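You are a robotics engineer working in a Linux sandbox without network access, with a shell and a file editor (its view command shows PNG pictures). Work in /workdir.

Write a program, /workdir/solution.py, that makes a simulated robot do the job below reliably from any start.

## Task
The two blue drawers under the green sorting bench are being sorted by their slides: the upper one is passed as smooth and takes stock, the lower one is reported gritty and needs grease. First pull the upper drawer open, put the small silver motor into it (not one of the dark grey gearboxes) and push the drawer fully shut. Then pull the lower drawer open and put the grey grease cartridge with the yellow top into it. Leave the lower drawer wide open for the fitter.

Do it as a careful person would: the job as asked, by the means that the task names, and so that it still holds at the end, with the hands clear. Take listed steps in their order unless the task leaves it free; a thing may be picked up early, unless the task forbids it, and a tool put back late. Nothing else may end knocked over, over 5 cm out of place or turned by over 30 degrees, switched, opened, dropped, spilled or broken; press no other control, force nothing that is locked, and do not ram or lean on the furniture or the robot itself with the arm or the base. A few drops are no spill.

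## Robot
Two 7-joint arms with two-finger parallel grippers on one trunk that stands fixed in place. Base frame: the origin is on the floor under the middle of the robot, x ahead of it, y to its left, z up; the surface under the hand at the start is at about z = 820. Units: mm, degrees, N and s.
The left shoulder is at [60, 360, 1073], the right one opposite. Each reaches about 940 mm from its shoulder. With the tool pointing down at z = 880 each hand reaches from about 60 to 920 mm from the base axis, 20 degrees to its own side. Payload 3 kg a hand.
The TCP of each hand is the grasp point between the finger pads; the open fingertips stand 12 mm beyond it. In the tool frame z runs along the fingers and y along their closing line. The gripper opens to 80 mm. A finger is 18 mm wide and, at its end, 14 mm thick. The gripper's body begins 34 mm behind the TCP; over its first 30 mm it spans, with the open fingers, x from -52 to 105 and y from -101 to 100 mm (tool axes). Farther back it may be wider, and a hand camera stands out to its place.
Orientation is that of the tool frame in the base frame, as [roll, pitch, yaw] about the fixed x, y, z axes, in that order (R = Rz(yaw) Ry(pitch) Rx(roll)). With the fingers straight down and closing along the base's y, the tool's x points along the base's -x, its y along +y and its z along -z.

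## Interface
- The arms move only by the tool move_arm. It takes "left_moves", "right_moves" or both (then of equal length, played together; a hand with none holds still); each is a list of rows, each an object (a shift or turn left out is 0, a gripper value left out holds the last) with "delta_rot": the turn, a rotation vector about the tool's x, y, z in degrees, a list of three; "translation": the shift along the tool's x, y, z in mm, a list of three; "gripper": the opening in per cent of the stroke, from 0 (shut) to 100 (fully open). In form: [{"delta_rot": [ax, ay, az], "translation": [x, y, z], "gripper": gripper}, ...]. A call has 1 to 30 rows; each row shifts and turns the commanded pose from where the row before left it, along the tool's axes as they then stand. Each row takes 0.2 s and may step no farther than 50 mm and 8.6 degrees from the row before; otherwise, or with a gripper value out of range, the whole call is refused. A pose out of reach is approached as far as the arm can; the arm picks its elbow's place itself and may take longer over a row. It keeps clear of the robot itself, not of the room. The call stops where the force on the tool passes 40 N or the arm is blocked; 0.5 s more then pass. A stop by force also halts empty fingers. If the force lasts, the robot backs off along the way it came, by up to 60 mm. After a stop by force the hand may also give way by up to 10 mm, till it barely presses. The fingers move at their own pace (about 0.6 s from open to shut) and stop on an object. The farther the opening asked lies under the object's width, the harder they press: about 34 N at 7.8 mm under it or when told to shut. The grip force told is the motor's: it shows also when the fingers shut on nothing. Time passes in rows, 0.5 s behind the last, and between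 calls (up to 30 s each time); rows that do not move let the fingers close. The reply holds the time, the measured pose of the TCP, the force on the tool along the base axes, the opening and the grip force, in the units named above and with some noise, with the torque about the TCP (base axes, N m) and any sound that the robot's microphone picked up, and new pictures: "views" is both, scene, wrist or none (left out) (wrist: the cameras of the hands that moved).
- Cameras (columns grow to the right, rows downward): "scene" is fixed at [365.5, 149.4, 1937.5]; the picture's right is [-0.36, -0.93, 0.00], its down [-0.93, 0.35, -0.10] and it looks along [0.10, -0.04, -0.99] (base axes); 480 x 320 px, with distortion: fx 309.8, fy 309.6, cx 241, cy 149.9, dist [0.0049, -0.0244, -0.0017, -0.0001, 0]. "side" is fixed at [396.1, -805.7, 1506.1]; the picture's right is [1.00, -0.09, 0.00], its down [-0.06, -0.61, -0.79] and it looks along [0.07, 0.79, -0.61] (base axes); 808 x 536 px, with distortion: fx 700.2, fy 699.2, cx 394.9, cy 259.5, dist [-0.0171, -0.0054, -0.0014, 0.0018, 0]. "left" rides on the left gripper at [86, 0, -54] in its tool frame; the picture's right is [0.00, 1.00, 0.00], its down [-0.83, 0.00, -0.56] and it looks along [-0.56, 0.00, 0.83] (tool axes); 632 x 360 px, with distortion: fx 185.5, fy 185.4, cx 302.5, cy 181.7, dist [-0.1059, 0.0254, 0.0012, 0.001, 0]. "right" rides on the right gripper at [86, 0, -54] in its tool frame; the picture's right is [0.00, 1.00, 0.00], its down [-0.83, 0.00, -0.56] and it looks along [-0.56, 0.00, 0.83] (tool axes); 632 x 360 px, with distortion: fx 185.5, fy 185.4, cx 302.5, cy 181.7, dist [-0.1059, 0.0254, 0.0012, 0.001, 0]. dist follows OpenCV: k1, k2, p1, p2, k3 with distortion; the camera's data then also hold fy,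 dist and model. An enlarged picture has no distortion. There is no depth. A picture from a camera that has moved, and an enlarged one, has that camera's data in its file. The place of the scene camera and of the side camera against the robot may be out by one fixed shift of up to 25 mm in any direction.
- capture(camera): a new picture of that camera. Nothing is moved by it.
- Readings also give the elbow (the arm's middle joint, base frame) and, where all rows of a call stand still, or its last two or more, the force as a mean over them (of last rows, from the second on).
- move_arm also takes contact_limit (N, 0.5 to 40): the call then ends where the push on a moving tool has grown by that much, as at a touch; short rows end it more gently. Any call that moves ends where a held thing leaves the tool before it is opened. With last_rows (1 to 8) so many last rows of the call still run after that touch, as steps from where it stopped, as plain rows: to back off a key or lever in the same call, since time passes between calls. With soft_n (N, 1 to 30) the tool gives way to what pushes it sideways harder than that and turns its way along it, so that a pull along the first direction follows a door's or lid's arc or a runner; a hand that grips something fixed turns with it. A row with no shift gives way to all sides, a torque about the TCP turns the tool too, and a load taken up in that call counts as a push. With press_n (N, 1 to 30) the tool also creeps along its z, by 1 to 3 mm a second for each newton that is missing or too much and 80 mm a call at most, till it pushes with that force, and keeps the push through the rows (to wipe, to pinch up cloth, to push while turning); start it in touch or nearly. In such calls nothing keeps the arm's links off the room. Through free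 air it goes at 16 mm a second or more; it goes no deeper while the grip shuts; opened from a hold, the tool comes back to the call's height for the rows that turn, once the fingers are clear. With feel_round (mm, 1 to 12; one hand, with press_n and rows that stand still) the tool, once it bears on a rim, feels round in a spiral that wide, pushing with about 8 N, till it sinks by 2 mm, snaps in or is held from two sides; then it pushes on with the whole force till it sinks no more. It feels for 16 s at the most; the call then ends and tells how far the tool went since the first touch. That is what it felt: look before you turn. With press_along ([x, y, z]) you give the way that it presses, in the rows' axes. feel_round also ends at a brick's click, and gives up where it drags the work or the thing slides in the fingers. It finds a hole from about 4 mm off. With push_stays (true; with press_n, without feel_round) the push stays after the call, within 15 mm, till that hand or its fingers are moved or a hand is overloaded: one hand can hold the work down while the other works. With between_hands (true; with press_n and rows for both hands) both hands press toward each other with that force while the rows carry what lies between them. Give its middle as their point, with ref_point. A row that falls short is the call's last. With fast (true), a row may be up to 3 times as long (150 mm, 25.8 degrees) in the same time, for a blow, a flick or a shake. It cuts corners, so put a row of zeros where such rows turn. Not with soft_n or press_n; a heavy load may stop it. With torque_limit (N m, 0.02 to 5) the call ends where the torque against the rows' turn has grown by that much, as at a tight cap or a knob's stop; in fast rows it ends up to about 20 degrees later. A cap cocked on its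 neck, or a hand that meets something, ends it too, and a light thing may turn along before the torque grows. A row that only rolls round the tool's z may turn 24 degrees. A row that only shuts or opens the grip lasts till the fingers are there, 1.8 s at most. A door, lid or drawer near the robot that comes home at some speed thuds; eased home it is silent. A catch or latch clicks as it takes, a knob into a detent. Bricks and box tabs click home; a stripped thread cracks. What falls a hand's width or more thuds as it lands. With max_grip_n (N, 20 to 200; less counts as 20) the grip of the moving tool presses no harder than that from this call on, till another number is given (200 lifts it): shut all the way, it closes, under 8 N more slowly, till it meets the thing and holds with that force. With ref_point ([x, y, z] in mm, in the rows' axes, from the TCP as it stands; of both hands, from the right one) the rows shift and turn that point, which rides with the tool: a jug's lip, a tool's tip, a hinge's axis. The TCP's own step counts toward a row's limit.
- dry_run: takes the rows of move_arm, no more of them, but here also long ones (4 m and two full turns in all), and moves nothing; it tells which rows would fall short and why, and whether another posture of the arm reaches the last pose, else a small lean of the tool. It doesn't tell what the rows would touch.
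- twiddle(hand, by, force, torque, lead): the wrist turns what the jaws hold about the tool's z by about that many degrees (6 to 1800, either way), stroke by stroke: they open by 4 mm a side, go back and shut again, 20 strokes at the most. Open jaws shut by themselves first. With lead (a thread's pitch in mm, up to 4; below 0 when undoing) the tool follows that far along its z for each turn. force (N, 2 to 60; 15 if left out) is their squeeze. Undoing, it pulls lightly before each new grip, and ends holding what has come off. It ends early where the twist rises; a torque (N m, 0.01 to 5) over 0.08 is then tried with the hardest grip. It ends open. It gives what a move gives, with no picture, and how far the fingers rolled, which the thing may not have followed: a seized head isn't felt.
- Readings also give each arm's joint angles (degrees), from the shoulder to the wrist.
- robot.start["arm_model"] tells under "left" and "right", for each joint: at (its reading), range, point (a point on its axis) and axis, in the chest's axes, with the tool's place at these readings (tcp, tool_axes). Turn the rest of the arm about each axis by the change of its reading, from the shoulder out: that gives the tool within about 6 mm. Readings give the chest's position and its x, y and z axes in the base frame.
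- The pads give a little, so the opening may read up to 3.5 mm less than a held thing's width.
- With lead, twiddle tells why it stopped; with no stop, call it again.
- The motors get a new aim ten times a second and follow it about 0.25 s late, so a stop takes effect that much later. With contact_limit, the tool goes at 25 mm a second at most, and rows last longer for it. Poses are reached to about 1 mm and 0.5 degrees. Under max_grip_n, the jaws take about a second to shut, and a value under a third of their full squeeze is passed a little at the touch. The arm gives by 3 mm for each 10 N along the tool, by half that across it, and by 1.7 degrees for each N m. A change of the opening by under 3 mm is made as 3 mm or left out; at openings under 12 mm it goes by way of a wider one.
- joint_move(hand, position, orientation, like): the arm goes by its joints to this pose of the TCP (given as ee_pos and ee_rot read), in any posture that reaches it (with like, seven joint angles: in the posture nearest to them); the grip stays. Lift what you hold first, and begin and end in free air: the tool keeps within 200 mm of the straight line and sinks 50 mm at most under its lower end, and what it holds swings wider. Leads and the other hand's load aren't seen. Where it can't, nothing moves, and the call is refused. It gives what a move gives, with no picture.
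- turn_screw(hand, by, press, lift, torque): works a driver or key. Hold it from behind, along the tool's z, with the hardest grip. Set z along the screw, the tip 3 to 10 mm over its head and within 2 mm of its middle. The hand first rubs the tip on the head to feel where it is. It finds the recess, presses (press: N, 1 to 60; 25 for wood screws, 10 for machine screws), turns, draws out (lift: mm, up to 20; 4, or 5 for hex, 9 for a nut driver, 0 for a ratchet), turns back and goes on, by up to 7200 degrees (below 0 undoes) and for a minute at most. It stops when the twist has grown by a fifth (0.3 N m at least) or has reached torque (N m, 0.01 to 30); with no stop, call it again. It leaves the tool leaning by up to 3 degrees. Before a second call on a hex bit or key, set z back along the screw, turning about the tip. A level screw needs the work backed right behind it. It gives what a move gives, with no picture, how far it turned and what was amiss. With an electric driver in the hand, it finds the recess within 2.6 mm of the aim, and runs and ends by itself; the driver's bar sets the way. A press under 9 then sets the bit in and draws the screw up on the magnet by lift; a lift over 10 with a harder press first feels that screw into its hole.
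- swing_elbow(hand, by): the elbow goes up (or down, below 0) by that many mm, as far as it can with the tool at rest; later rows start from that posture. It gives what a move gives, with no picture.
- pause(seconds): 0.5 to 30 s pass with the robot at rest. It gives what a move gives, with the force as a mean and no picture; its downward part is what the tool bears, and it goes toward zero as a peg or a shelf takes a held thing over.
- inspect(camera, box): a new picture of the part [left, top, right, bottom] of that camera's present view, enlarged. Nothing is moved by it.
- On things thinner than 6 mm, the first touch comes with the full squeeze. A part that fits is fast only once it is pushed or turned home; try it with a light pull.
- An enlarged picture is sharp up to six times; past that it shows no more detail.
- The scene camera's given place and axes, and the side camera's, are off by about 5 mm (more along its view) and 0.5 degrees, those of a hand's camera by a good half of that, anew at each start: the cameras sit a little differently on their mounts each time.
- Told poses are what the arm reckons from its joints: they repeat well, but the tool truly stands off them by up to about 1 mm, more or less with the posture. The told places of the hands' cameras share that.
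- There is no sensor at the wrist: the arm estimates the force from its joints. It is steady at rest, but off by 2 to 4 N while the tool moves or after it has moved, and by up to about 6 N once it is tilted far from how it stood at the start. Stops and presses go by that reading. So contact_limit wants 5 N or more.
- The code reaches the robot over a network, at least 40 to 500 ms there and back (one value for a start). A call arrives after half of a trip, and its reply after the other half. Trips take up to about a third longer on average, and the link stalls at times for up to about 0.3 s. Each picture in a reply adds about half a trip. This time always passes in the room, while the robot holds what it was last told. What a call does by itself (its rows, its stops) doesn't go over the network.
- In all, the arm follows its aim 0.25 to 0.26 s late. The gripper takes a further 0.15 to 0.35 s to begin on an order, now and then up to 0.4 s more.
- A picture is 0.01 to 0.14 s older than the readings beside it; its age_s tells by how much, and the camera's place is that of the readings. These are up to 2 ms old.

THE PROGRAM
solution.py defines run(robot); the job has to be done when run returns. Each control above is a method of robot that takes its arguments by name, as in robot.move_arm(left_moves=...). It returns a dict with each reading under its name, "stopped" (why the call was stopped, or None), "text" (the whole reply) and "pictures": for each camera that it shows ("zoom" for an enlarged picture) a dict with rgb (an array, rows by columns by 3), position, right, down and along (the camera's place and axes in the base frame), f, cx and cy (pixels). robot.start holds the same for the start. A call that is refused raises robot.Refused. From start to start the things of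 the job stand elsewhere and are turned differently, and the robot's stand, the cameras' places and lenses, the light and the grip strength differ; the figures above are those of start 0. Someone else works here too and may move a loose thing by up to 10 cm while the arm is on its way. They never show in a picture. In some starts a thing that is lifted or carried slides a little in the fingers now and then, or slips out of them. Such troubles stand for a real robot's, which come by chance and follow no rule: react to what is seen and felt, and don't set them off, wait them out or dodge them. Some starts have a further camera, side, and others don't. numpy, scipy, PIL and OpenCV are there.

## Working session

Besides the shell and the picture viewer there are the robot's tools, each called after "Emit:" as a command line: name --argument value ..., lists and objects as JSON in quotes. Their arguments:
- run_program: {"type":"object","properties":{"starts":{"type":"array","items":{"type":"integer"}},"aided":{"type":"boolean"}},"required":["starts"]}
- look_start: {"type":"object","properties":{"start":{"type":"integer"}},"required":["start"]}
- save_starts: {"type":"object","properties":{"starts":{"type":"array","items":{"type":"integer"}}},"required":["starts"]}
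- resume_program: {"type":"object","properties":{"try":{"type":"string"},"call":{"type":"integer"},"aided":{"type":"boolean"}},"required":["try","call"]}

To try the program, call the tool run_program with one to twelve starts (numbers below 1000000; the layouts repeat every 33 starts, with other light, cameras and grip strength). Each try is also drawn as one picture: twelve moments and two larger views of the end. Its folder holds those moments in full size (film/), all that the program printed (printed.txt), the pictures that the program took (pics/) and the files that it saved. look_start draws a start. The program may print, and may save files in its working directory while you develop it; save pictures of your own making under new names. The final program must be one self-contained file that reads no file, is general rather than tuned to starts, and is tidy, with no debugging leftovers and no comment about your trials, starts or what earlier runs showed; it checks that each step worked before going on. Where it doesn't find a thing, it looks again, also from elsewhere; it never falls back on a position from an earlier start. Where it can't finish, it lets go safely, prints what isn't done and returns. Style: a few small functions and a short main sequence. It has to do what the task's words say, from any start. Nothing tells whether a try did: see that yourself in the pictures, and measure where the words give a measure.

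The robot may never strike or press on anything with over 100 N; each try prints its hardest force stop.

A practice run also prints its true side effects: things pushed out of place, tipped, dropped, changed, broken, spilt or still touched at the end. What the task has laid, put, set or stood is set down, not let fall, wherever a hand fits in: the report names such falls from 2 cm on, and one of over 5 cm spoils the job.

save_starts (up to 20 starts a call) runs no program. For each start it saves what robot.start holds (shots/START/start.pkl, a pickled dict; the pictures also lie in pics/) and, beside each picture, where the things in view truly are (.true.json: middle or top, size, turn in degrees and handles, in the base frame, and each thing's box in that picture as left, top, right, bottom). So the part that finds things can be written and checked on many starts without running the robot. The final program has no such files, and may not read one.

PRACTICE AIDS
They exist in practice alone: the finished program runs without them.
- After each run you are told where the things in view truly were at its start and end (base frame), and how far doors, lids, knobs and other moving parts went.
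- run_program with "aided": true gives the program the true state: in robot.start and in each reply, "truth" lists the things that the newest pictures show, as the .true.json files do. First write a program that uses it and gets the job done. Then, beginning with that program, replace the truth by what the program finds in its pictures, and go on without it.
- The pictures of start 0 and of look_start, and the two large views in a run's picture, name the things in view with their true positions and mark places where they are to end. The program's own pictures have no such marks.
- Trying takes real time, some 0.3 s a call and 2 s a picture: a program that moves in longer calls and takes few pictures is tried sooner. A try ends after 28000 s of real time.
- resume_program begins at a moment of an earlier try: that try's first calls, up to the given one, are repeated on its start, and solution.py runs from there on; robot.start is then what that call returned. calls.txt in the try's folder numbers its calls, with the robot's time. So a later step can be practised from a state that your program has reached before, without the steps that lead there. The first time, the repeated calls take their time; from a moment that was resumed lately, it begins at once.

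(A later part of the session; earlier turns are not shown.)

```bash
cd /workdir && cat src/00_head.py src/10_kin.py src/20_room.py src/30_rig.py
```

```text
"""Put the motor into the upper drawer and shut it; put the grease cartridge into the lower one and leave it open.

The bench and the things are found in the pictures of the hands' cameras. Every move is first rehearsed on a model of
the arms and the room, and its outcome is then checked by the fingers' opening, the force or a new picture.
"""
import collections
import functools
import itertools

import cv2
import numpy as np
from scipy import ndimage
from scipy.spatial.distance import cdist
from scipy.spatial.transform import Rotation

# ---------------------------------------------------------------- the arms

HANDS = ("left", "right")
UP = np.array([0.0, 0.0, 1.0])
SHOULDER = {"left": np.array([60.0, 360.0, 1073.0]), "right": np.array([60.0, -360.0, 1073.0])}
LINKS = [(0, 0, 0), (0, 0, -90), (0, 316, 90), (82.5, 0, 90), (-82.5, 384, -90), (0, 0, 90), (88, 0, 90)]
TOOL = np.array([[-1.0, 0, 0, 0], [0, -1, 0, 0], [0, 0, 1, 207], [0, 0, 0, 1]])
# Joint angles here (q) are SIGN * reading + ZERO, in degrees.
SIGN = {"left": np.array([-1, 1, -1, -1, -1, -1, -1]), "right": np.array([1, 1, 1, -1, 1, -1, 1])}
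ZERO = np.array([0, 0, 0, 0, 0, 180, 0])
RANGE = np.array([[-164, 164], [-99, 99], [-164, 164], [6, 174], [-164, 164], [-33, 179], [-209, 119]])

# The right arm as balls: link (7 is the tool), centre in that link's frame, radius. The left is its mirror image.
BALLS = np.array(
    [(0, 0, y, z, 64) for y, z in ((-75, 0), (-25, 0), (-25, -70), (0, -130), (0, -190), (0, -255))]
    + [(1, 0, y, z, 63) for y, z in ((0, 25), (0, 75), (-65, 35), (-120, 5), (-170, 0))]
    + [(2, x, y, z, 59) for x, y, z in ((0, 0, -95), (15, 8, -55), (50, 30, -25), (82, 20, 0), (82, 60, 0))]
    + [(3, x, y, z, 59) for x, y, z in ((0, 0, 20), (0, 0, 60), (-40, 35, 30), (-75, 65, 5), (-82, 105, 0))]
    + [(4, 0, y, z, r) for y, z, r in ((0, -230, 59), (25, -190, 54), (55, -155, 44), (76, -120, 38),
                                       (86, -85, 38), (88, -48, 42), (84, 0, 53), (45, 0, 54))]
    + [(5, x, y, z, r) for x, y, z, r in ((0, 0, 5, 53), (45, 12, 5, 53), (88, 42, 0, 50), (88, 5, 0, 48),
                                          (88, -32, 0, 48))]
    + [(7, 0, 0, -135, 48)] + [(7, x, -62, -123, 30) for x in (-14, 14)]
    + [(7, 0, y, -94, 34) for y in range(-72, 73, 24)] + [(7, 0, y, -59, 25) for y in range(-80, 81, 20)]
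    + [(7, x, y, -44, 10) for x in (-10, 10) for y in (-91, -60, -30, 0, 30, 60, 91)]
    + [(7, -40, y, z, 14) for y in (-9, 9) for z in (-52, -74, -96)]
    + [(7, x, y, z, 16) for y in (-9, 9) for x, z in ((91, -54), (76, -66), (96, -70), (50, -82))],
    float)
LINK, RADIUS = BALLS[:, 0].astype(int), BALLS[:, 4]
CENTRES = {"right": BALLS[:, 1:4],
           "left": BALLS[:, 1:4] * np.where(np.isin(LINK, (1, 3, 5))[:, None], (1, 1, -1), (1, -1, 1))}
FOLDS = np.nonzero((LINK[:, None] - LINK >= 4) | ((LINK[:, None] == 7) & (LINK == 4) & (BALLS[:, 3] < -100)))


def unit(v):
    return v / np.linalg.norm(v, axis=-1, keepdims=True)


def turn(axis, degrees):
    return Rotation.from_rotvec(np.radians(degrees) * np.asarray(axis, float)).as_matrix()


def link_step(i, degrees):
    """The frame of link i in the frame of the link before it, for an array of joint angles."""
    a, d, twist = LINKS[i]
    ct, st = np.cos(np.radians(twist)), np.sin(np.radians(twist))
    c, s = np.cos(np.radians(degrees)), np.sin(np.radians(degrees))
    step = np.zeros(np.shape(degrees) + (4, 4))
    step[..., :3, 0] = np.stack([c, s * ct, s * st], -1)
    step[..., :3, 1] = np.stack([-s, c * ct, c * st], -1)
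    step[..., 2] = 0, -st, ct, 0
    step[..., 3] = a, -d * st, d * ct, 1
    return step


def link_frames(hand, q):
    """The frames of the seven links and the tool, for each posture in q."""
    q = np.atleast_2d(q)
    frames = [link_step(0, q[:, 0])]
    frames[0][:, :3, 3] += SHOULDER[hand]
    for i in range(1, 7):
        frames.append(frames[-1] @ link_step(i, q[:, i]))
    return np.stack(frames + [frames[-1] @ TOOL], 1)


def balls(hand, frames):
    own = frames[:, LINK]
    return (own[..., :3, :3] @ CENTRES[hand][..., None])[..., 0] + own[..., :3, 3]


def joint_room(hand, q):
    """Degrees left to the nearest joint end."""
    reading = (q - ZERO) * SIGN[hand]
    return np.minimum(reading - RANGE[:, 0], RANGE[:, 1] - reading).min(-1)


def postures(hand, pos, rot, step=4.0):
    """Postures that put the tool at this pose, sampled over the last joint's angle."""
    q7 = SIGN[hand][6] * np.tile(np.arange(*RANGE[6], step), 2)
    flange = rot @ TOOL[:3, :3]
    rot6 = flange @ link_step(6, q7)[:, :3, :3].transpose(0, 2, 1)
    wrist = pos - TOOL[2, 3] * rot[:, 2] - LINKS[6][0] * rot6[:, :, 0]
    back = np.einsum("nji,nj->ni", rot6, SHOULDER[hand] - wrist)
    upper, fore, crank = LINKS[2][1], LINKS[4][1], LINKS[3][0]
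    l1, l2 = np.hypot(upper, crank), np.hypot(fore, crank)
    with np.errstate(invalid="ignore"):
        bend = np.arccos(((back ** 2).sum(1) - l1 ** 2 - l2 ** 2) / (2 * l1 * l2))
        q4 = -bend - np.arctan(crank / upper) - np.arctan(crank / fore)
        across = crank - crank * np.cos(q4) - upper * np.sin(q4)
        along = crank * np.sin(q4) - upper * np.cos(q4) - fore
        branch = np.repeat([1, -1], len(q7) // 2)
        q6 = np.arctan2(back[:, 0], back[:, 1]) + branch * np.arccos(along / np.hypot(back[:, 0], back[:, 1]))
    q5 = np.arctan2(back[:, 2] / across, (back[:, 0] * np.cos(q6) - back[:, 1] * np.sin(q6)) / across)
    q4, q5, q6 = np.degrees(q4), np.degrees(q5), np.degrees(q6) % 360
    rot3 = rot6 @ (link_step(3, q4) @ link_step(4, q5) @ link_step(5, q6))[:, :3, :3].transpose(0, 2, 1)
    found = []
    for s in (1, -1):
        q123 = np.degrees([np.arctan2(s * rot3[:, 1, 2], s * rot3[:, 0, 2]),
                           s * np.arccos(np.clip(rot3[:, 2, 2], -1, 1)),
                           np.arctan2(s * rot3[:, 2, 1], -s * rot3[:, 2, 0])])
        found.append(np.column_stack([*q123, q4, q5, q6, q7]))
    q = np.vstack(found)
    return q[joint_room(hand, q) > 0]


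def follow(hand, q, pos, rot):
    """Bring the postures q to a pose nearby with the least joint motion; also tells which got there."""
    for i in range(4):
        frames = link_frames(hand, q)
        tool = frames[:, 7]
        spin = np.cross(tool[:, :3, :3], np.broadcast_to(rot, (len(q), 3, 3)), axis=1).sum(2) / 2
        error = np.hstack([(pos - tool[:, :3, 3]) / 300, spin])
        if i == 3:
            return q, np.abs(error).max(1) < 0.002
        axes = frames[:, :7, :3, 2]
        jac = np.concatenate([np.cross(axes, tool[:, None, :3, 3] - frames[:, :7, :3, 3]) / 300, axes], 2)
        push = np.linalg.solve(jac.transpose(0, 2, 1) @ jac + 1e-4 * np.eye(6), error[..., None])
        q = q + np.degrees(jac @ push)[..., 0]


def tool_axes(heading, tilt, roll=0):
    """Fingers tilted from straight down toward a heading; at roll 0 the camera is on the near side."""
    return turn(UP, heading) @ turn((0, 1, 0), -tilt) @ np.diag([-1.0, 1, -1]) @ turn(UP, roll)


def between(a, b, step=20.0, degrees=4.0):
    """Poses along the straight way from pose a to pose b, without a itself."""
    spin = Rotation.from_matrix(a[1].T @ b[1]).as_rotvec(degrees=True)
    n = int(np.ceil(max(np.linalg.norm(b[0] - a[0]) / step, np.linalg.norm(spin) / degrees, 1)))
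    return [(a[0] + (b[0] - a[0]) * t, a[1] @ turn(spin, t)) for t in np.arange(1, n + 1) / n]

# ---------------------------------------------------------------- the room

# Bench coordinates: into the bench from the shut handles, to the left of their middle, height.
BENCH_Z, TRAY_RIM, EDGE, MAT_EDGE, MAT_END = 820, 836, 10, 17, 245
UPPER, LOWER = 0, 1
HANDLE_Z = (704, 570.5)
FRONT, HALF_WIDTH, WALL, TRAVEL = 36, 213, 203, 416
WALL_TOP, FLOOR = 46, -56  # heights from the drawer's handle
TOP = np.array([(EDGE, -400, BENCH_Z), (600, 360, BENCH_Z)])  # the part of the top where things may be
FURNITURE = [
    ((-3000, -3000, 0), (3000, 3000, 380)),  # the arms stay well off the floor
    ((EDGE, -3000, 790), (800, 3000, BENCH_Z)),  # top
    ((60, -400, BENCH_Z), (600, 320, TRAY_RIM)),  # wherever the tray may lie
    ((FRONT, -225, 495), (520, 225, 790)),  # drawer case
    ((EDGE, 225, 0), (110, 400, 790)),  # legs
    ((350, -860, 820), (720, -400, 990)), ((100, -1500, 820), (480, -950, 1080)),  # bin and carton to the right
    ((110, 370, 820), (330, 530, 895)), ((100, 650, 820), (480, 1100, 1060)),  # bin and carton to the left
    ((580, -1500, 1130), (950, 1500, 1400)),  # shelf
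    ((-1600, -1200, 0), (-930, -200, 1800)), ((-1500, -100, 0), (-1000, 700, 800))]  # across the aisle
# The robot's own plate, pedestal and mast, in the base frame.
PLATE = ((-215, -505, 680), (152, 505, 740))
TRUNK = [PLATE, ((-80, -80, 0), (80, 80, 700)), ((-200, -35, 740), (-130, 35, 1700)),
         ((-220, -70, 1450), (-30, 70, 1750))]
MOVING = LINK >= 2
SPARE = np.where(LINK == 7, 0, 10)


def box_gap(points, boxes):
    """Distance from each point to the nearest box; below 0 inside one."""
    boxes = np.array(boxes, float)
    out = np.maximum(boxes[:, 0] - points[..., None, :], points[..., None, :] - boxes[:, 1])
    return (np.linalg.norm(np.maximum(out, 0), axis=-1) + np.minimum(out.max(-1), 0)).min(-1)


def box_on(place, floor, span, height):
    return np.array([(*(place[:2] - span / 2), floor), (*(place[:2] + span / 2), floor + height)])


def drawer_boxes(drawer, out):
    """Handle, front, side walls and floor of a drawer that is out by so much."""
    z, face = HANDLE_Z[drawer], FRONT - out
    return [((-5 - out, -62, z - 5), (face, 62, z + 5)),
            ((face, -HALF_WIDTH, z - 66), (face + 18, HALF_WIDTH, z + 64)),
            ((face, -WALL - 3, z - 66), (FRONT, -WALL + 3, z + WALL_TOP)),
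            ((face, WALL - 3, z - 66), (FRONT, WALL + 3, z + WALL_TOP)),
            ((face, -WALL, z - 66), (FRONT, WALL, z + FLOOR))]


class Bench:
    """Where the bench stands, how far its drawers are out, and what loose things stand on it."""

    def __init__(self, origin, heading):
        self.origin, self.heading, self.axes = np.array([*origin[:2], 0.0]), heading, turn(UP, heading)
        self.out = [0.0, 0.0]
        self.loose = {}

    def to_base(self, point):
        return self.origin + np.asarray(point, float) @ self.axes.T

    def from_base(self, point):
        return (point - self.origin) @ self.axes

    def boxes(self):
        return (FURNITURE + drawer_boxes(UPPER, self.out[UPPER]) + drawer_boxes(LOWER, self.out[LOWER])
                + list(self.loose.values()))

    def shows(self, places, floor, picture):
        """Which places lie over the bench top or over a drawer's floor at that height, in the camera's sight."""
        v, u, z = np.moveaxis(places, -1, 0)
        if floor == BENCH_Z:
            return box_gap(places * (1, 1, 0) + BENCH_Z * UP, [TOP]) <= 0
        drawer, eye = UPPER if floor > HANDLE_Z[LOWER] else LOWER, self.from_base(picture["position"])
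        lips = [(EDGE, BENCH_Z - 25), (FRONT, HANDLE_Z[drawer] + 68)]
        in_sight = np.all([v + (eye[0] - v) * (height - z) / (eye[2] - z) < lip for lip, height in lips], 0)
        return (v > FRONT + 18 - self.out[drawer]) & (np.abs(u) < WALL - 3) & in_sight


# ---------------------------------------------------------------- moving

PARKED = {hand: SIGN[hand] * (-10, -18, 0, 100, 0, 98, -10) + ZERO for hand in HANDS}


class Stuck(Exception):
    """A step of the job that could not be done."""


class Rig:
    """The robot with its latest readings, and the bench as far as it is known."""

    def __init__(self, robot):
        self.robot, self.readings, self.bench = robot, dict(robot.start), None
        self.random = np.random.default_rng(0)
        self.shifts = {hand: camera_shift(robot.start["pictures"][hand], self.pose(hand)[1]) for hand in HANDS}

    def call(self, control, **arguments):
        reply = getattr(self.robot, control)(**arguments)
        self.readings.update(reply)
        return reply

    def pose(self, hand):
        angles = self.readings[hand + "_ee_rot"]
        return np.array(self.readings[hand + "_ee_pos"]), Rotation.from_euler("xyz", angles, degrees=True).as_matrix()

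    def posture(self, hand):
        return SIGN[hand] * self.readings[hand + "_joint angles"] + ZERO

    def width(self, hand):
        return self.readings[hand + "_width"]

    def corrected(self, hand, picture):
        """A picture from a hand's camera, with that camera's true place."""
        return dict(picture, position=picture["position"] + self.pose(hand)[1] @ self.shifts[hand])


def other(hand):
    return HANDS[1 - HANDS.index(hand)]


def clearance(rig, hand, q, fingers=False, beside=None):
    """For each posture, the least gap between the arm and the room, the trunk, itself and the other arm.

    The other arm counts as parked unless its posture is given."""
    frames = link_frames(hand, q)
    centres = balls(hand, frames)
    i, j = FOLDS
    folded = np.linalg.norm(centres[:, i] - centres[:, j], axis=-1) - RADIUS[i] - RADIUS[j] - 5
    centres, radius = centres[:, MOVING], (RADIUS + SPARE)[MOVING]
    if fingers:
        tips = frames[:, 7:, :3, 3] + np.array([[-40], [0], [40]]) * frames[:, 7:, :3, 1] - 5 * frames[:, 7:, :3, 2]
        centres, radius = np.hstack([centres, tips]), np.r_[radius, 20, 20, 20]
    gaps = np.minimum(box_gap(rig.bench.from_base(centres), rig.bench.boxes()), box_gap(centres, TRUNK) - 10)
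    rest = balls(other(hand), link_frames(other(hand), PARKED[other(hand)] if beside is None else beside))[0]
    apart = cdist(centres.reshape(-1, 3), rest) - RADIUS - 20
    gaps = np.minimum(gaps, apart.min(1).reshape(gaps.shape))
    return np.minimum((gaps - radius).min(1), folded.min(1))


def rehearse(rig, hand, q, margin, poses, least, fingers=False):
    """Take the postures q through the poses as the arm would, dropping those whose margin falls under least.

    A margin is the worst of gap, joint room and joint speed so far. Gives who is left, where, and their margins."""
    left = np.arange(len(q))
    for pose in poses:
        if not len(left):
            break
        new, reached = follow(hand, q, *pose)
        ease = np.minimum(2 * joint_room(hand, new) - 4, 36 - 2 * np.abs(new - q).max(1))
        margin = np.minimum(np.minimum(margin, ease), clearance(rig, hand, new, fingers))
        keep = reached & (margin >= least)
        left, q, margin = left[keep], new[keep], margin[keep]
    return left, q, margin


def entries(rig, hand, pose, step=6.0):
    """The postures at a pose in free air that the arm can travel to, and their margins."""
    q = postures(hand, *pose, step)
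    q = q[joint_room(hand, q) > 4]
    margin = clearance(rig, hand, q, fingers=True) if len(q) else np.zeros(0)
    return q[margin > 8], np.full((margin > 8).sum(), 25.0)


def effort(rig, hand, q):
    """How far the postures lie from the present one and from the easy parked one, in units of margin."""
    return (np.abs(q - rig.posture(hand)).sum(-1) + np.abs(q - PARKED[hand]).sum(-1)) / 120


def find_route(rig, hand, goal):
    """A chain of postures from the present one to the goal whose straight joint moves all stay clear."""
    ends = np.array([rig.posture(hand), goal])
    gap = functools.partial(clearance, rig, hand, fingers=True, beside=rig.posture(other(hand)))
    slack = np.minimum(gap(ends) - 2, 30)

    def free(a, b):
        q = np.linspace(a, b, int(np.abs(b - a).max() / 2) + 2)
        needed = np.minimum((slack + cdist(q, ends, "chebyshev")).min(1), 30)
        return all((gap(q[k::4]) >= needed[k::4]).all() for k in range(min(4, len(q))))

    def shortened(route):
        skip = next(k for k in range(len(route) - 1, 0, -1) if k == 1 or free(route[0], route[k]))
        return [route[0]] + (shortened(route[skip:]) if skip < len(route) - 1 else [route[-1]])

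    def straightened(route):
        for _ in range(4):
            route = [q for a, b in itertools.pairwise(route) for q in np.linspace(a, b, 5)[:-1]] + [route[-1]]
            route = shortened(route[::-1])
        return route

    if free(*ends):
        return list(ends)
    trees = [[[ends[0]]], [[ends[1]]]]
    for attempt in range(1500):
        grown, opposite = trees[attempt % 2], trees[1 - attempt % 2]
        aim = ends[0] + rig.random.random() * (ends[1] - ends[0]) + rig.random.normal(0, 20 + attempt / 20, 7)
        branch = min(grown, key=lambda b: np.abs(b[-1] - aim).sum())
        aim = branch[-1] + (aim - branch[-1]) * min(1, 35 / np.abs(aim - branch[-1]).max())
        if joint_room(hand, aim) < 4 or not free(branch[-1], aim):
            continue
        grown.append(branch + [aim])
        meeting = min(opposite, key=lambda b: np.abs(b[-1] - aim).sum())
        if free(aim, meeting[-1]):
            route = grown[-1] + meeting[::-1]
            return straightened(route[::-1] if attempt % 2 else route)
    return None


def hop(rig, hand, q):
    """One move by the joints. Tells whether it was made without a stop."""
    tool = link_frames(hand, q)[0, 7]
    try:
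        return not rig.call("joint_move", hand=hand, position=tool[:3, 3].tolist(),
                            orientation=Rotation.from_matrix(tool[:3, :3]).as_euler("xyz", degrees=True).tolist(),
                            like=((q - ZERO) * SIGN[hand]).tolist())["stopped"]
    except rig.robot.Refused:
        return False


def swing(rig, hand, goal):
    """Move an arm by its joints to a posture, round whatever is in the way. Tells whether it got there."""
    if np.abs(goal - rig.posture(hand)).max() < 4:
        return True
    for stride in (45, 15):
        route = find_route(rig, hand, goal)
        if route is None:
            return False
        if all(hop(rig, hand, q) for a, b in itertools.pairwise(route)
               for q in np.linspace(a, b, int(np.abs(b - a).max() / stride) + 2)[1:]):
            return True
    return False


def travel(rig, hand, goal):
    """Park the other arm and bring this one to a posture."""
    return swing(rig, other(hand), PARKED[other(hand)]) and swing(rig, hand, goal)


def rows_along(start, poses):
    return [{"translation": (a[1].T @ (b[0] - a[0])).tolist(),
             "delta_rot": Rotation.from_matrix(a[1].T @ b[1]).as_rotvec(degrees=True).tolist()}
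            for a, b in itertools.pairwise([start] + poses)]


def glide(rig, hand, *corners, step=25.0, **options):
    """Move the tool in straight lines through some poses. Tells whether it went there without a stop."""
    start = rig.pose(hand)
    poses = [pose for a, b in itertools.pairwise([start, *corners]) for pose in between(a, b, step, step / 4) + [b]]
    rows = rows_along(start, poses[:-1])
    return not any(rig.call("move_arm", **{hand + "_moves": rows[k:k + 30]}, **options)["stopped"]
                   for k in range(0, len(rows), 30))


def set_jaws(rig, hand, width):
    rig.call("move_arm", **{hand + "_moves": [{"gripper": width / 0.8}, {}]})
```

```bash
cd /workdir && cat src/25_see.py src/27_things.py
```

```text
# ---------------------------------------------------------------- seeing

CAMERA = np.array([86.0, 0.0, -54.0])  # in the tool's frame
PAD, PAD_SPAN = np.array([9.0, 0.0, -4.1]), 98.1  # midway between the open pads' outer corners, and their distance


def project(picture, points):
    """Pixels of points in the base frame; those that are not in the picture get -1."""
    local = (points - picture["position"]) @ np.array([picture["right"], picture["down"], picture["along"]]).T
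    depth = np.maximum(local[..., 2], 1e-3)
    x, y = local[..., 0] / depth, local[..., 1] / depth
    k1, k2, p1, p2, k3 = picture.get("dist", np.zeros(5))
    r2 = x * x + y * y
    radial = 1 + r2 * (k1 + r2 * (k2 + r2 * k3))
    column = picture["cx"] + picture["f"] * (x * radial + 2 * p1 * x * y + p2 * (r2 + 2 * x * x))
    row = picture["cy"] + picture.get("fy", picture["f"]) * (y * radial + p1 * (r2 + 2 * y * y) + 2 * p2 * x * y)
    rows, columns = picture["rgb"].shape[:2]
    seen = (r2 < 5) & (column >= 0) & (column <= columns - 1) & (row >= 0) & (row <= rows - 1)
    return np.where(seen[..., None], np.stack([column, row], -1), -1)


def colours_at(picture, points):
    """The colours at a grid of points in the base frame, and which of them are in the picture."""
    pixels = project(picture, points).astype(np.float32)
    rgb = picture["rgb"].astype(np.float32)
    return cv2.remap(rgb, pixels[..., 0], pixels[..., 1], cv2.INTER_LINEAR), pixels[..., 0] >= 0


def camera_shift(picture, rot):
    """How far a hand's camera sits off its told place, in tool axes, from where the open fingers' pads show."""
    corners = []
    for side in (-1, 1):
        places = np.stack(np.meshgrid(PAD[0], side * np.arange(30, 62, 0.1), np.arange(-24, 20, 0.1)), -1)[:, 0]
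        grey = colours_at(picture, picture["position"] + (places - CAMERA) @ rot.T)[0].min(-1)
        outward, forward = (ndimage.gaussian_filter(np.log(grey + 40), 6, order=o) for o in ((1, 0), (0, 1)))
        straight = sum(np.roll(outward, -t, 1) for t in range(20, 110, 10))
        slanted = sum(np.roll(outward - forward, (t, t), (0, 1)) for t in range(10, 60, 10))
        marks = np.maximum(straight, 0) * slanted
        corners.append(places[marks >= 0.95 * marks.max()].mean(0))
    span = corners[1] - corners[0]
    shift = PAD - CAMERA - PAD_SPAN / span[1] * (np.mean(corners, 0) - CAMERA)
    return shift if abs(span[2]) < 2 and np.abs(shift).max() < 12 else np.zeros(3)


def level_view(picture, bench, middle, reach, scale):
    """The picture laid onto a level patch round a point (bench coordinates), at so many mm a cell.

    Gives the colours, which cells the camera sees, and each cell's place."""
    spans = [c + np.arange(-r, r + scale / 2, scale) for c, r in zip(middle, np.broadcast_to(reach, 2))]
    places = np.stack(np.meshgrid(*spans, [middle[2]], indexing="ij"), -1)[:, :, 0]
    return *colours_at(picture, bench.to_base(places)), places


def is_green(colours):
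    red, green, blue = np.moveaxis(ndimage.gaussian_filter(colours, (1, 1, 0)), -1, 0)
    return (green > 1.3 * red + 4) & (green > blue + 2)


def find_edge(pictures):
    """The bench's heading and a point on the front edge of its green mat, or None."""
    mat, border, inward = [], [], []
    for picture in pictures:
        colours, seen, places = level_view(picture, Bench((0, 0), 0), (500, 0, BENCH_Z), (700, 900), 3)
        green = is_green(colours)
        slope = np.stack([ndimage.gaussian_filter(green * 1.0, 3, order=o) for o in ((1, 0), (0, 1))], -1)
        rim = green & ~ndimage.binary_erosion(green) & ndimage.binary_erosion(seen, iterations=6)
        rim &= np.linalg.norm(slope, axis=-1) > 0.08
        mat.append(places[green][::20, :2])
        border.append(places[rim][:, :2])
        inward.append(unit(slope[rim]))
    mat, border, inward = np.vstack(mat), np.vstack(border), np.vstack(inward)
    support, line = 100, None
    for heading in np.arange(-100, 100, 0.5):
        normal = turn(UP, heading)[:2, 0]
        facing = border[inward @ normal > 0.9]
        counts = ndimage.uniform_filter1d(np.histogram(facing @ normal, np.arange(150, 1200, 2))[0] * 7.0, 7)
        distance = 151 + 2 * counts.argmax()
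        if counts.max() > support and (mat @ normal < distance - 30).mean() < 0.05:
            support, line = counts.max(), (normal, facing[np.abs(facing @ normal - distance) < 9])
    if line is None:
        return None
    dx, dy, x, y = cv2.fitLine(line[1].astype(np.float32), cv2.DIST_HUBER, 2, 0.01, 0.001).ravel().tolist()
    normal = np.array([dy, -dx]) * np.sign(line[0] @ (dy, -dx))
    return np.degrees(np.arctan2(normal[1], normal[0])), np.array([x, y, 0])


def handle_marks(picture, bench, middle, reach):
    """For each place in a level patch, how much it looks like the middle of a bright handle bar."""
    colours, seen, places = level_view(picture, bench, middle, np.add(reach, (20, 130)), 1.0)
    shine = np.log(ndimage.gaussian_filter(colours[..., 0], (2.5, 2)) + 25)
    ridge = np.clip(shine - np.maximum(np.roll(shine, 13, 0), np.roll(shine, -13, 0)), 0, 1)
    ridge *= ndimage.minimum_filter(seen, (35, 9))
    beyond = ndimage.uniform_filter1d(ndimage.maximum_filter1d(ridge, 7, 0), 40, 1)
    marks = ndimage.uniform_filter1d(ridge, 118, 1) - (np.roll(beyond, 85, 1) + np.roll(beyond, -85, 1)) / 2
    return marks[20:-20, 130:-130], places[20:-20, 130:-130]


def find_bench(pictures):
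    """The bench, from the edge of its mat and the two shut handles under it, or None."""
    edge = find_edge(pictures)
    if edge is None:
        return None
    bench = Bench(edge[1] - MAT_EDGE * turn(UP, edge[0])[:, 0], edge[0])
    votes = 0
    for picture, z in itertools.product(pictures, HANDLE_Z):
        marks, places = handle_marks(picture, bench, (0, 0, z), (22, 800))
        votes = votes + ndimage.gaussian_filter1d(np.maximum(marks.max(0), 0), 4)
    if votes.max() < 0.7:
        return None
    return Bench(bench.to_base((0, places[0, votes.argmax(), 1], 0)), edge[0])


# ---------------------------------------------------------------- finding the motor and the cartridge

# Where the fingertips go (bench coordinates), the height of the underside, and the heading if it lies, else None.
Sighting = collections.namedtuple("Sighting", "grip base axis")
Kind = collections.namedtuple("Kind", "name find width height")


def yellow_spot(picture, bench, middle, reach, floor, radius):
    """The middle of the plainest round yellow spot of about this radius in a level patch, or None."""
    colours, seen, places = level_view(picture, bench, middle, reach + 2 * radius + 8, 1.0)
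    red, green, blue = np.moveaxis(colours, -1, 0)
    yellow = np.maximum(np.minimum(red, 1.25 * green) - blue, 0) / (red + green + blue + 40) * (red > 0.95 * green)
    yellow = ndimage.gaussian_filter(yellow * seen, 1.5)
    far = round(1.3 * radius + 7)
    apart = np.hypot(*np.mgrid[-far:far + 1, -far:far + 1])
    marks = cv2.erode(yellow, np.uint8(apart < radius - 3)) - cv2.dilate(yellow, np.uint8(np.abs(apart - far) < 0.6))
    marks *= bench.shows(places, floor, picture) & (np.abs(places - middle).max(-1) <= reach)
    if marks.max() < 0.05:
        return None
    near = np.linalg.norm(places - places.reshape(-1, 3)[marks.argmax()], axis=-1) < far
    return places[near & (yellow > yellow[near].max() / 2)].mean(0)


def sighting(picture, bench, place, floor, axis, width, tips):
    """A thing that is to be gripped with the fingertips so high over the floor, or over the tray where that is."""
    colours, seen, places = level_view(picture, bench, (*place[:2], floor), width / 2 + 32, 1.0)
    away = places[..., :2] - place[:2]
    away = np.linalg.norm(away, axis=-1) if axis is None else np.abs(away @ turn(UP, axis)[:2, 1])
    round_it = seen & (away > width / 2 + 8) & (places[..., 0] > MAT_EDGE + 5) & (places[..., 1] < MAT_END - 5)
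    if floor == BENCH_Z and (round_it & ~is_green(colours)).sum() > 0.1 * round_it.sum():
        return Sighting(np.array([*place[:2], max(floor + tips, TRAY_RIM + 1.5)]), floor + 2, axis)
    return Sighting(np.array([*place[:2], floor + tips]), floor, axis)


def find_motor(picture, bench, middle, reach):
    """The motor, by its brass pinion and the silver body round or beside it."""
    floor = middle[2]
    pinion = yellow_spot(picture, bench, (*middle[:2], floor + 35), reach, floor, 4)
    if pinion is None:
        return None
    colours, _, places = level_view(picture, bench, pinion - 8 * UP, 40, 0.5)
    shine, away = colours.min(-1), (places - pinion)[..., :2]
    silver = np.clip(shine / (np.median(shine) + 15) - 1.1, 0, 0.2) * 5
    if silver[np.abs(np.linalg.norm(away, axis=-1) - 8) < 2.5].mean() > 0.6:
        return sighting(picture, bench, pinion, floor, None, MOTOR.width, 8)
    pinion = pinion + (pinion - bench.from_base(picture["position"])) * 21 / (picture["position"][2] - pinion[2])
    colours, _, places = level_view(picture, bench, pinion, 40, 0.5)
    slope = sum(k * ndimage.gaussian_filter(colours.min(-1), 1.5, order=o) for k, o in ((1, (1, 0)), (1j, (0, 1))))

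    def squareness(axis):
        """How strong the edges are that run along or across a heading, where the body would then lie."""
        body = np.abs((places - pinion) @ turn(UP, axis) - (19, 0, 0)).max(-1) < 15
        return (np.abs(slope[body]) * (0.5 + np.cos(4 * (np.angle(slope[body]) - np.radians(axis))))).mean()

    axis = max(range(0, 360, 3), key=squareness)
    return sighting(picture, bench, pinion + 19 * turn(UP, axis)[:, 0], floor, axis, MOTOR.width, 3)


def oblong_marks(picture, bench, middle, reach, axis):
    """For each place in a level patch, how much a lying cartridge along a heading stands out there from its shadow."""
    scale, turned = 1.0 if reach < 100 else 2.0, Bench(bench.to_base(middle), bench.heading + axis)
    colours, seen, places = level_view(picture, turned, (0, 0, middle[2]), reach + 55, scale)
    grey = np.where(seen, colours.min(-1), np.median(colours[seen].min(-1)))
    if middle[2] > BENCH_Z:  # the mat and the black tray count alike
        grey = np.maximum(grey, 0.7 * np.percentile(colours[seen][:, 1], 75))
    shade = ndimage.gaussian_filter(np.log(grey + 25), 1.5 / scale)

    def patches(gather, size, *offsets):
        values = gather(shade, np.round(np.divide(size, scale)).astype(int))
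        return np.array([np.roll(values, np.round(np.divide(by, scale)).astype(int), (0, 1)) for by in offsets])

    darkest, mean = ndimage.minimum_filter, ndimage.uniform_filter
    halves = patches(darkest, (24, 12), (-26, 0), (26, 0))
    sides = halves[[0, 0, 1, 1]] - patches(mean, (24, 4), (-26, -20), (-26, 20), (26, -20), (26, 20))
    ends = patches(mean, (6, 18), (-40, 0), (40, 0)) - patches(mean, (6, 18), (-50, 0), (50, 0))
    waist = patches(mean, (26, 18), (0, 0)) - patches(mean, (26, 4), (0, -20), (0, 20)).min(0)
    even = 1 - np.clip(2 * np.abs(halves[0] - halves[1]) - 0.4, 0, 1)
    marks = even / (1 / np.maximum(np.vstack([sides, ends + 0.01, waist]), 1e-3)).mean(0)
    return marks * darkest(seen, int(20 / scale)), bench.from_base(turned.to_base(places))


def find_cartridge(picture, bench, middle, reach):
    """The cartridge: by its yellow top where it stands, by its outline where it lies."""
    floor = middle[2]
    top = yellow_spot(picture, bench, (*middle[:2], floor + CARTRIDGE.height - 3), reach + 70, floor, 14)
    if top is not None:
        return sighting(picture, bench, top, floor, None, CARTRIDGE.width, CARTRIDGE.height - 38)
    best, middle = (0.1, None, None), np.array([*middle[:2], floor + CARTRIDGE.width / 2])
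    for axis in range(0, 180, 4):
        marks, places = oblong_marks(picture, bench, middle, reach, axis)
        marks *= bench.shows(places, floor, picture) & (np.linalg.norm(places - middle, axis=-1) <= reach)
        if marks.max() > best[0]:
            best = marks.max(), places.reshape(-1, 3)[marks.argmax()], axis
    return None if best[1] is None else sighting(picture, bench, best[1], floor, best[2], CARTRIDGE.width, 5)


MOTOR = Kind("motor", find_motor, 24.3, 37)
CARTRIDGE = Kind("grease cartridge", find_cartridge, 35.5, 90)
```

```bash
cd /workdir && cat src/40_plan.py src/50_look.py src/60_drawers.py; cat dev/mk.sh dev/harness.py dev/lg.sh
```

```text
# ---------------------------------------------------------------- choosing poses

BACK_OFF = 60


def bearing(hand, point):
    away = point - SHOULDER[hand]
    return np.degrees(np.arctan2(away[1], away[0]))


def backed_off(pose, by=BACK_OFF):
    return pose[0] - by * pose[1][:, 2], pose[1]


def viewpoints(rig, point, distance, lean):
    """Hands and postures whose camera looks down on a point (bench coordinates), the best first.

    The line of sight leans into the bench by so many degrees, and farther away from the shoulder if need be."""
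    target, found = rig.bench.to_base(point), []
    for hand, more, roll in itertools.product(HANDS, (0, 12, 24, 36), range(0, 360, 45)):
        sight = turn(rig.bench.axes[:, 1], -lean) @ tool_axes(bearing(hand, target), more, roll)
        rot = sight @ turn((0, 1, 0), 18)
        q, _ = entries(rig, hand, (target - distance * sight[:, 2] - rot @ CAMERA, rot), 12)
        if len(q):
            margin = np.minimum(np.minimum(clearance(rig, hand, q, fingers=True), 2 * joint_room(hand, q)), 35)
            merit = margin / 3 - more / 2 - effort(rig, hand, q)
            found.append((merit.max(), hand, q[merit.argmax()]))
    return [choice[1:] for choice in sorted(found, key=lambda choice: -choice[0])]


Hold = collections.namedtuple("Hold", "hand posture point rot until on_handle")


def drawer_grips(bench, drawer):
    """Ways to grip a drawer, on its handle or on a side wall: the point when it is shut, and the tool's axes."""
    z = HANDLE_Z[drawer]
    for pitch, yaw, roll in itertools.product((0, 10, 20), (0, -20, 20, -35, 35, -50, 50), (90, -90)):
        rot = tool_axes(bench.heading, 90 - pitch, roll)
        yield np.array([0, 0, z]), turn(rot[:, 1], yaw) @ rot, True
    for side, back, tilt, roll in itertools.product((-1, 1), (80, 140, 200), (0, -20, 20), (0, 180)):
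        yield np.array([back, side * WALL, z + WALL_TOP - 8]), tool_axes(bench.heading, tilt, roll), False


def grip_pose(bench, point, rot, out):
    return bench.to_base(point - (out, 0, 0)), rot


def plan_holds(rig, drawer, goal):
    """Grips that move a drawer toward being out by goal, those that get it farthest first."""
    bench, found = rig.bench, []
    begin = bench.out[drawer]
    stations = np.linspace(begin, goal, int(abs(goal - begin) / 20) + 2)[1:]
    for hand, (point, rot, on_handle) in itertools.product(HANDS, drawer_grips(bench, drawer)):
        bench.out[drawer], best = begin, None
        grip = grip_pose(bench, point, rot, begin)
        first, margin = entries(rig, hand, backed_off(grip), 8)
        left, q, margin = rehearse(rig, hand, first, margin, between(backed_off(grip), grip), 5)
        for out in stations:
            bench.out[drawer], first = out, first[left]
            grip = grip_pose(bench, point, rot, out)
            left, q, margin = rehearse(rig, hand, q, margin, [grip], 5)
            if not len(left):
                break
            free, _, spare = rehearse(rig, hand, q, margin, between(grip, backed_off(grip, 40)), 5)
            if len(free):
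                merit = abs(out - begin) / 5 + 10 * (out == goal) + 10 * on_handle + np.minimum(spare, 18)
                merit -= effort(rig, hand, first[left][free])
                best = merit.max(), Hold(hand, first[left][free][merit.argmax()], point, rot, out, on_handle)
        found += [best] if best else []
    bench.out[drawer] = begin
    return [hold for _, hold in sorted(found, key=lambda choice: -choice[0])]


def free_travel(bench, drawer):
    """How far a drawer can come out before it nears the robot's trunk."""
    front = np.array([(v, u, HANDLE_Z[drawer]) for v, half in ((FRONT, HALF_WIDTH), (-5, 62))
                      for u in np.linspace(-half, half, 15)])
    return next((out for out in range(0, TRAVEL, 5) if box_gap(bench.to_base(front - (out, 0, 0)), TRUNK).min() < 30),
                TRAVEL)


Carry = collections.namedtuple("Carry", "hand posture grasp way place")


def grasps(bench, thing, short):
    """Hands and poses that take a thing between level jaws, so far short of its middle; the most upright first."""
    for tilt, hand in itertools.product((0, 12, 22, 28, 33, 37, 41, 45), HANDS):
        point = bench.to_base(thing.grip)
        point -= short * turn(UP, bearing(hand, point))[:, 0]
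        if thing.axis is None:
            headings = [bearing(hand, point) + swerve for swerve in (0, 15, -15, 40, -40)]
            headings += [bench.heading + square for square in (0, 90, -90, 180)]
        else:
            skews = (0, 20, -20) if short else (0,)
            headings = [bench.heading + thing.axis + end + skew for skew in skews for end in (0, 180)]
        over_tips = 12 * np.cos(np.radians(tilt)) + 9 * np.sin(np.radians(tilt))
        for roll, heading in itertools.product((180, 0), headings):
            yield hand, (point + over_tips * UP, tool_axes(heading, tilt, roll))


def set_downs(bench, drawer, hand, grasp, rise):
    """Poses that stand a held thing, as it was, on the floor of the open drawer; the middle first."""
    middle = (FRONT + 18 - bench.out[drawer] - 5) / 2
    for spin, du, dv in itertools.product((0, 30, -30, 60, -60, 90, -90, 135, -135), (0, 60, -60, 115, -115),
                                          (0, 0.3, -0.3)):
        point = bench.to_base((middle * (1 + dv), du, HANDLE_Z[drawer] + FLOOR + rise))
        yield point, turn(UP, bearing(hand, point) - bearing(hand, grasp[0]) + spin) @ grasp[1]


def carry_way(bench, grasp, place, height):
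    """The corners of a way that stays over the bench and the drawer: up, to the bench's edge, over the place."""
    start, end = bench.from_base(grasp[0]), bench.from_base(place[0])
    lifted = (bench.to_base((*start[:2], height)), grasp[1])
    above = (bench.to_base((*end[:2], height)), place[1])
    if start[2] < BENCH_Z or abs(start[1]) < 100:
        return [lifted, above]
    edge = bench.to_base((np.clip(start[0], 45, 80), np.clip(start[1], -100, 100), height))
    share = np.linalg.norm(edge - lifted[0]) / (np.linalg.norm(edge - lifted[0]) + np.linalg.norm(edge - above[0]))
    spin = Rotation.from_matrix(grasp[1].T @ place[1]).as_rotvec(degrees=True)
    return [lifted, (edge, grasp[1] @ turn(spin, share)), above]


def plan_carries(rig, thing, drawer):
    """Ways to take a thing and set it down in the open drawer, the roomy ones first."""
    bench = rig.bench
    low = thing.base + 25 if thing.base < BENCH_Z else TRAY_RIM + 12
    for least, hand, grasp in ((least, *option) for least, short in ((10, 0), (3, 0), (3, 3), (3, 7))
                               for option in grasps(bench, thing, short)):
        first, margin = entries(rig, hand, backed_off(grasp), 3)
        taken, q, margin = rehearse(rig, hand, first, margin, between(backed_off(grasp), grasp, 8), least)
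        if not len(taken):
            continue
        rise = grasp[0][2] - thing.base
        places = (place for place in set_downs(bench, drawer, hand, grasp, rise)
                  if (clearance(rig, hand, postures(hand, *place, 12)) > least + 5).any())
        for higher, place in itertools.product((0, 40, 95), itertools.islice(places, 8)):
            way = carry_way(bench, grasp, place, low + higher + rise)
            left, now, spare = rehearse(rig, hand, q, margin, between(grasp, way[0], 8), least)
            over = [pose for a, b in itertools.pairwise(way) for pose in between(a, b, 15)]
            carried, now, spare = rehearse(rig, hand, now, spare, over, least, fingers=True)
            down = between(way[-1], place) + between(place, backed_off(place))
            done, _, spare = rehearse(rig, hand, now, spare, down, least)
            if len(done):
                options = first[taken[left][carried][done]]
                yield Carry(hand, options[(spare - effort(rig, hand, options)).argmax()], grasp, way, place)
                break

# ---------------------------------------------------------------- looking

def snapshot(rig, hand):
    return rig.corrected(hand, rig.call("capture", camera=hand)["pictures"][hand])


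def close_up(rig, hand, point, radius):
    """An enlarged picture of what lies within a radius of a point (bench coordinates)."""
    picture, target = snapshot(rig, hand), rig.bench.to_base(point)
    size = np.array(picture["rgb"].shape[1::-1])
    half = radius * picture["f"] / ((target - picture["position"]) @ picture["along"])
    half = size * np.clip(half / size[1], 1 / 12, 1 / 2)
    middle = np.clip(project(picture, target), half, size - half)
    box = np.r_[middle - half, middle + half].round().astype(int).tolist()
    return rig.corrected(hand, rig.call("inspect", camera=hand, box=box)["pictures"]["zoom"])


def look_down(rig, point, distance, radius, lean=0):
    """An enlarged picture from over a point (bench coordinates), or None if no hand gets there."""
    hand = next((hand for hand, q in viewpoints(rig, point, distance, lean)[:8] if travel(rig, hand, q)), None)
    return hand and close_up(rig, hand, point, radius)


def survey(rig):
    """Find the bench in the hands' first pictures, or else in more of them, from higher up and farther back."""
    pictures = [rig.corrected(hand, rig.robot.start["pictures"][hand]) for hand in HANDS]
    for spin in (25, -50, 25, None):
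        rig.bench = find_bench(pictures)
        if rig.bench:
            return
        if spin is None:
            raise Stuck("the drawers are nowhere to be seen")
        for hand in HANDS:
            pos, rot = rig.pose(hand)
            glide(rig, hand, (pos + (-50, 0, 20), turn(UP, spin) @ rot))
            pictures.append(snapshot(rig, hand))


def sight_handle(rig, drawer):
    """Measure anew how far a drawer is out, and where along the bench it sits, by its handle."""
    bench, z = rig.bench, HANDLE_Z[drawer]
    for lean in (15, 30, 5):
        picture = look_down(rig, np.array([-bench.out[drawer], 0, z]), 380, 300, lean)
        if picture:
            marks, places = handle_marks(picture, bench, (-TRAVEL / 2, 0, z), (TRAVEL / 2 + 15, 20))
            if marks.max() > 0.22:
                bench.out[drawer] = -places.reshape(-1, 3)[marks.argmax(), 0]
                return
    raise Stuck("the drawer's handle is nowhere to be seen")


def look_for(rig, kind, spot, distance, reach):
    """Look for a thing round a spot on the bench or on a drawer's floor."""
    lean = 0 if spot[2] == BENCH_Z else np.clip(np.degrees(np.arctan2(spot[0] + 20, 140)), 0, 50)
    picture = look_down(rig, spot + 25 * UP, distance, max(0.8 * reach, 70), lean)
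    return picture and kind.find(picture, rig.bench, spot, reach)


def search(rig, kind):
    """Look the bench and the open drawer over for a thing, beginning where it was last, and then look closely."""
    bench = rig.bench
    near = np.mean(bench.loose[kind], 0) if kind in bench.loose else (150, 0, BENCH_Z)
    spots = [(v, u, BENCH_Z) for v in (150, 400) for u in (-240, -40, 160)]
    spots += [(v, 0, z + FLOOR) for z, out in zip(HANDLE_Z, bench.out) if out > 100 for v in (-out / 2, -40, 120)]
    bench.loose[kind] = TOP + [0 * UP, kind.height * UP]
    for spot in sorted(np.array(spots, float), key=lambda spot: np.linalg.norm((spot - near) * (1, 1, 2))):
        thing = look_for(rig, kind, spot, 380, 230)
        thing = thing and look_for(rig, kind, np.array([*thing.grip[:2], spot[2]]), 330, 50)
        if thing:
            span, height = (kind.width, kind.height) if thing.axis is None else (kind.height, kind.width)
            bench.loose[kind] = box_on(thing.grip, thing.base, span + 20, height)
            return thing
    raise Stuck(f"the {kind.name} is nowhere to be seen")


# ---------------------------------------------------------------- the drawers

GIVE = 8  # sideways force at which the hand gives way to a drawer


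def take_hold(rig, drawer, hold):
    """Close the fingers on a drawer's handle or wall. Tells whether they hold it."""
    hand, grip = hold.hand, grip_pose(rig.bench, hold.point, hold.rot, rig.bench.out[drawer])
    if not (glide(rig, hand, backed_off(grip)) and glide(rig, hand, grip, step=10, contact_limit=12)):
        return False
    rig.call("move_arm", **{hand + "_moves": [{"gripper": 0}] + [{}] * 5}, soft_n=GIVE)
    return holds_drawer(rig, hold)


def holds_drawer(rig, hold):
    least, most = (6, 15) if hold.on_handle else (0.8, 8)
    return least < rig.width(hold.hand) < most


def shift_drawer(rig, drawer, hand, goal, step, **options):
    """Move a held drawer along its runners until it is out by goal. Gives why it stopped short, if it did."""
    bench, (start, rot) = rig.bench, rig.pose(hand)
    way = bench.out[drawer] - goal
    shares = np.sin(np.linspace(0, np.pi, min(int(abs(way) / step * 1.6) + 2, 30) + 2)[1:-1])
    rows = [{"translation": (rot.T @ bench.axes[:, 0] * way * share / shares.sum()).tolist()} for share in shares]
    reply = rig.call("move_arm", **{hand + "_moves": rows}, **options)
    bench.out[drawer] -= (rig.pose(hand)[0] - start) @ bench.axes[:, 0]
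    return reply["stopped"]


def let_go(rig, hand, width):
    """Open the fingers and draw them back."""
    set_jaws(rig, hand, width)
    glide(rig, hand, backed_off(rig.pose(hand), 45), step=12)


def push_home(rig, drawer, hand):
    """Ease a held drawer onto its stop. Tells whether it is back where it was shut, with the hand pressing on it."""
    bench = rig.bench
    for push in (20, 20, 26, 32):
        limit = float(np.clip(push + np.dot(rig.readings[hand + "_ft_force"], bench.axes[:, 0]), 6, 35))
        stopped = shift_drawer(rig, drawer, hand, bench.out[drawer] - 12, 0.6, contact_limit=limit)
        if bench.out[drawer] < (1.5 if stopped else -1.5):  # a weak grip slides on past the stop
            return True
    return bool(stopped) and bench.out[drawer] < 7


def work_drawer(rig, drawer, goal):
    """Move a drawer toward being out by goal, as far as one grip allows. Tells whether the grip held."""
    hold = next((hold for hold in plan_holds(rig, drawer, goal)[:10] if travel(rig, hold.hand, hold.posture)), None)
    if hold is None:
        raise Stuck("the drawer is out of reach")
    set_jaws(rig, hold.hand, 40)
    held = take_hold(rig, drawer, hold)
    if held:
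        shift_drawer(rig, drawer, hold.hand, hold.until or 3, 12, soft_n=GIVE)
        held = holds_drawer(rig, hold) and (hold.until > 0 or push_home(rig, drawer, hold.hand))
    if held and hold.until == 0:
        rig.bench.out[drawer] = 0.0
    let_go(rig, hold.hand, 40)
    return held


def slide(rig, drawer, goal, tolerance):
    """Pull or push a drawer, in as many grips as it takes, till it is out by goal."""
    for _ in range(8):
        if not work_drawer(rig, drawer, goal):
            sight_handle(rig, drawer)
        elif abs(rig.bench.out[drawer] - goal) <= tolerance:
            return
    raise Stuck(f"the drawer stays out by {rig.bench.out[drawer]:.0f} mm")


def open_drawer(rig, drawer, out, tolerance):
    slide(rig, drawer, min(out, free_travel(rig.bench, drawer)), tolerance)


def shut_drawer(rig, drawer):
    slide(rig, drawer, 0, 0)

cd /workdir; cat src/*.py > solution.py; for f in "$@"; do cat dev/$f.py >> solution.py; done; python3 -c "import ast;ast.parse(open('solution.py').read())"; python3 -m pyflakes solution.py 2>/dev/null | head

# ================= development harness =================
import pickle as _pk, time as _time
_SHOTS={}
_print=print
def _log(*a):
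    with open('x_log.txt','a') as f: _print(*a,file=f)
def print(*a):
    _log(*a); _print(*a)
def _keep(name,p):
    _SHOTS[name]=p; cv2.imwrite('x_'+name+'.png',p['rgb'][:,:,::-1]); _pk.dump({k:v for k,v in p.items() if k!='rgb'},open('x_'+name+'.pkl','wb'))
def _cap(rig,name,cam): _keep(name,rig.robot.capture(camera=cam)['pictures'][cam])
def _zoom(rig,name,cam,box): _keep(name,rig.robot.inspect(camera=cam,box=box)['pictures']['zoom'])
_call=Rig.call
def _logged(self,control,**a):
    h=a.get('hand') or ('left' if 'left_moves' in a else 'right')
    try: r=_call(self,control,**a)
    except self.robot.Refused as e:
        print('  REFUSED',control,h,e); raise
    if control in('move_arm','joint_move','pause'):
        dq=f" dq {np.abs(np.array(r[h+'_joint angles'])-a['like']).max():.1f}" if 'like' in a else ''
        P=np.array(r[h+'_ee_pos']); F=np.array(r[h+'_ft_force'])
        if self.bench: P=self.bench.from_base(P); F=F@self.bench.axes
        extra=[l for l in r['text'].split('\n') if not l.startswith(('time:','left_','right_','chest ','left joints','right joints'))]
        _log(f"  {r['time']:6.1f} {control[:5]} {h[0]} b{P.round(1).tolist()} F{F.round().astype(int).tolist()} w{r[h+'_width']} g{r[h+'_gripper_force']} q{np.round(r[h+'_joint angles']).astype(int).tolist()}{dq}",*extra)
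    return r
Rig.call=_logged
def _true(r,name): return [t for t in r['truth'] if name in t['name']][0]
def _true_bench(r):
    d=_true(r,'upper'); return Bench(d['handles'][0],np.degrees(np.arctan2(-d['axis'][1],-d['axis'][0])))

_N=[0]; _TRUTH={}
_call2=Rig.call
def _tracked(self,control,**a):
    r=_call2(self,control,**a)
    if 'truth' in r and r.get('pictures'):
        for t in r['truth']:
            for k in ('motor','grease','upper','second drawer'):
                if k in t['name'] and 'floor' not in t['name']: _TRUTH[k]=dict(t,time=self.readings['time'])
    return r
Rig.call=_tracked
def _spy(kind):
    def find(picture,bench,middle,reach):
        t=_time.time(); thing=kind.find(picture,bench,middle,reach); _N[0]+=1; k='motor' if 'motor' in kind.name else 'grease'
        name=f'{_N[0]:03d}_{k}_{reach}'; T=_TRUTH.get(k)
        _keep(name,dict(picture,truth=T,bench=(bench.origin,bench.heading,list(bench.out)),middle=middle,reach=reach))
        _log('FIND',name,np.round(middle).tolist(),'->',thing and (thing.grip.round(1).tolist(),float(thing.base),thing.axis and int(thing.axis)),'true',T and (bench.from_base(np.array(T['centre'])).round(1).tolist(),T['tilt'],round(T['yaw']-bench.heading),T['time']),f'{_time.time()-t:.1f}s')
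        return thing
    return kind._replace(find=find)
MOTOR,CARTRIDGE=_spy(MOTOR),_spy(CARTRIDGE)
def _trace(name):
    f=globals()[name]
    def g(*a,**k):
        r=f(*a,**k); _log('>>',name,r if not isinstance(r,tuple) else ''); return r
    globals()[name]=g
for _n in ('still_there','pick_up','set_down','take_hold','shift_drawer'): _trace(_n)
for d in "$@"; do echo "== $d"; grep -E '^(FIND|TOSS|STUCK|>> (still_there|pick_up|take_hold) False|>> set_down)|REFUS|left the' $d/x_log.txt | sed 's/q\[[^]]*\]//; s/stopped in row.*left the tool.*/SLIP/; s/\.0\b//g; s/, /,/g' | cut -c1-140; done
```

```bash
cd /workdir && sh dev/mk.sh harness && wc -l solution.py
```

```text
1077 solution.py
```

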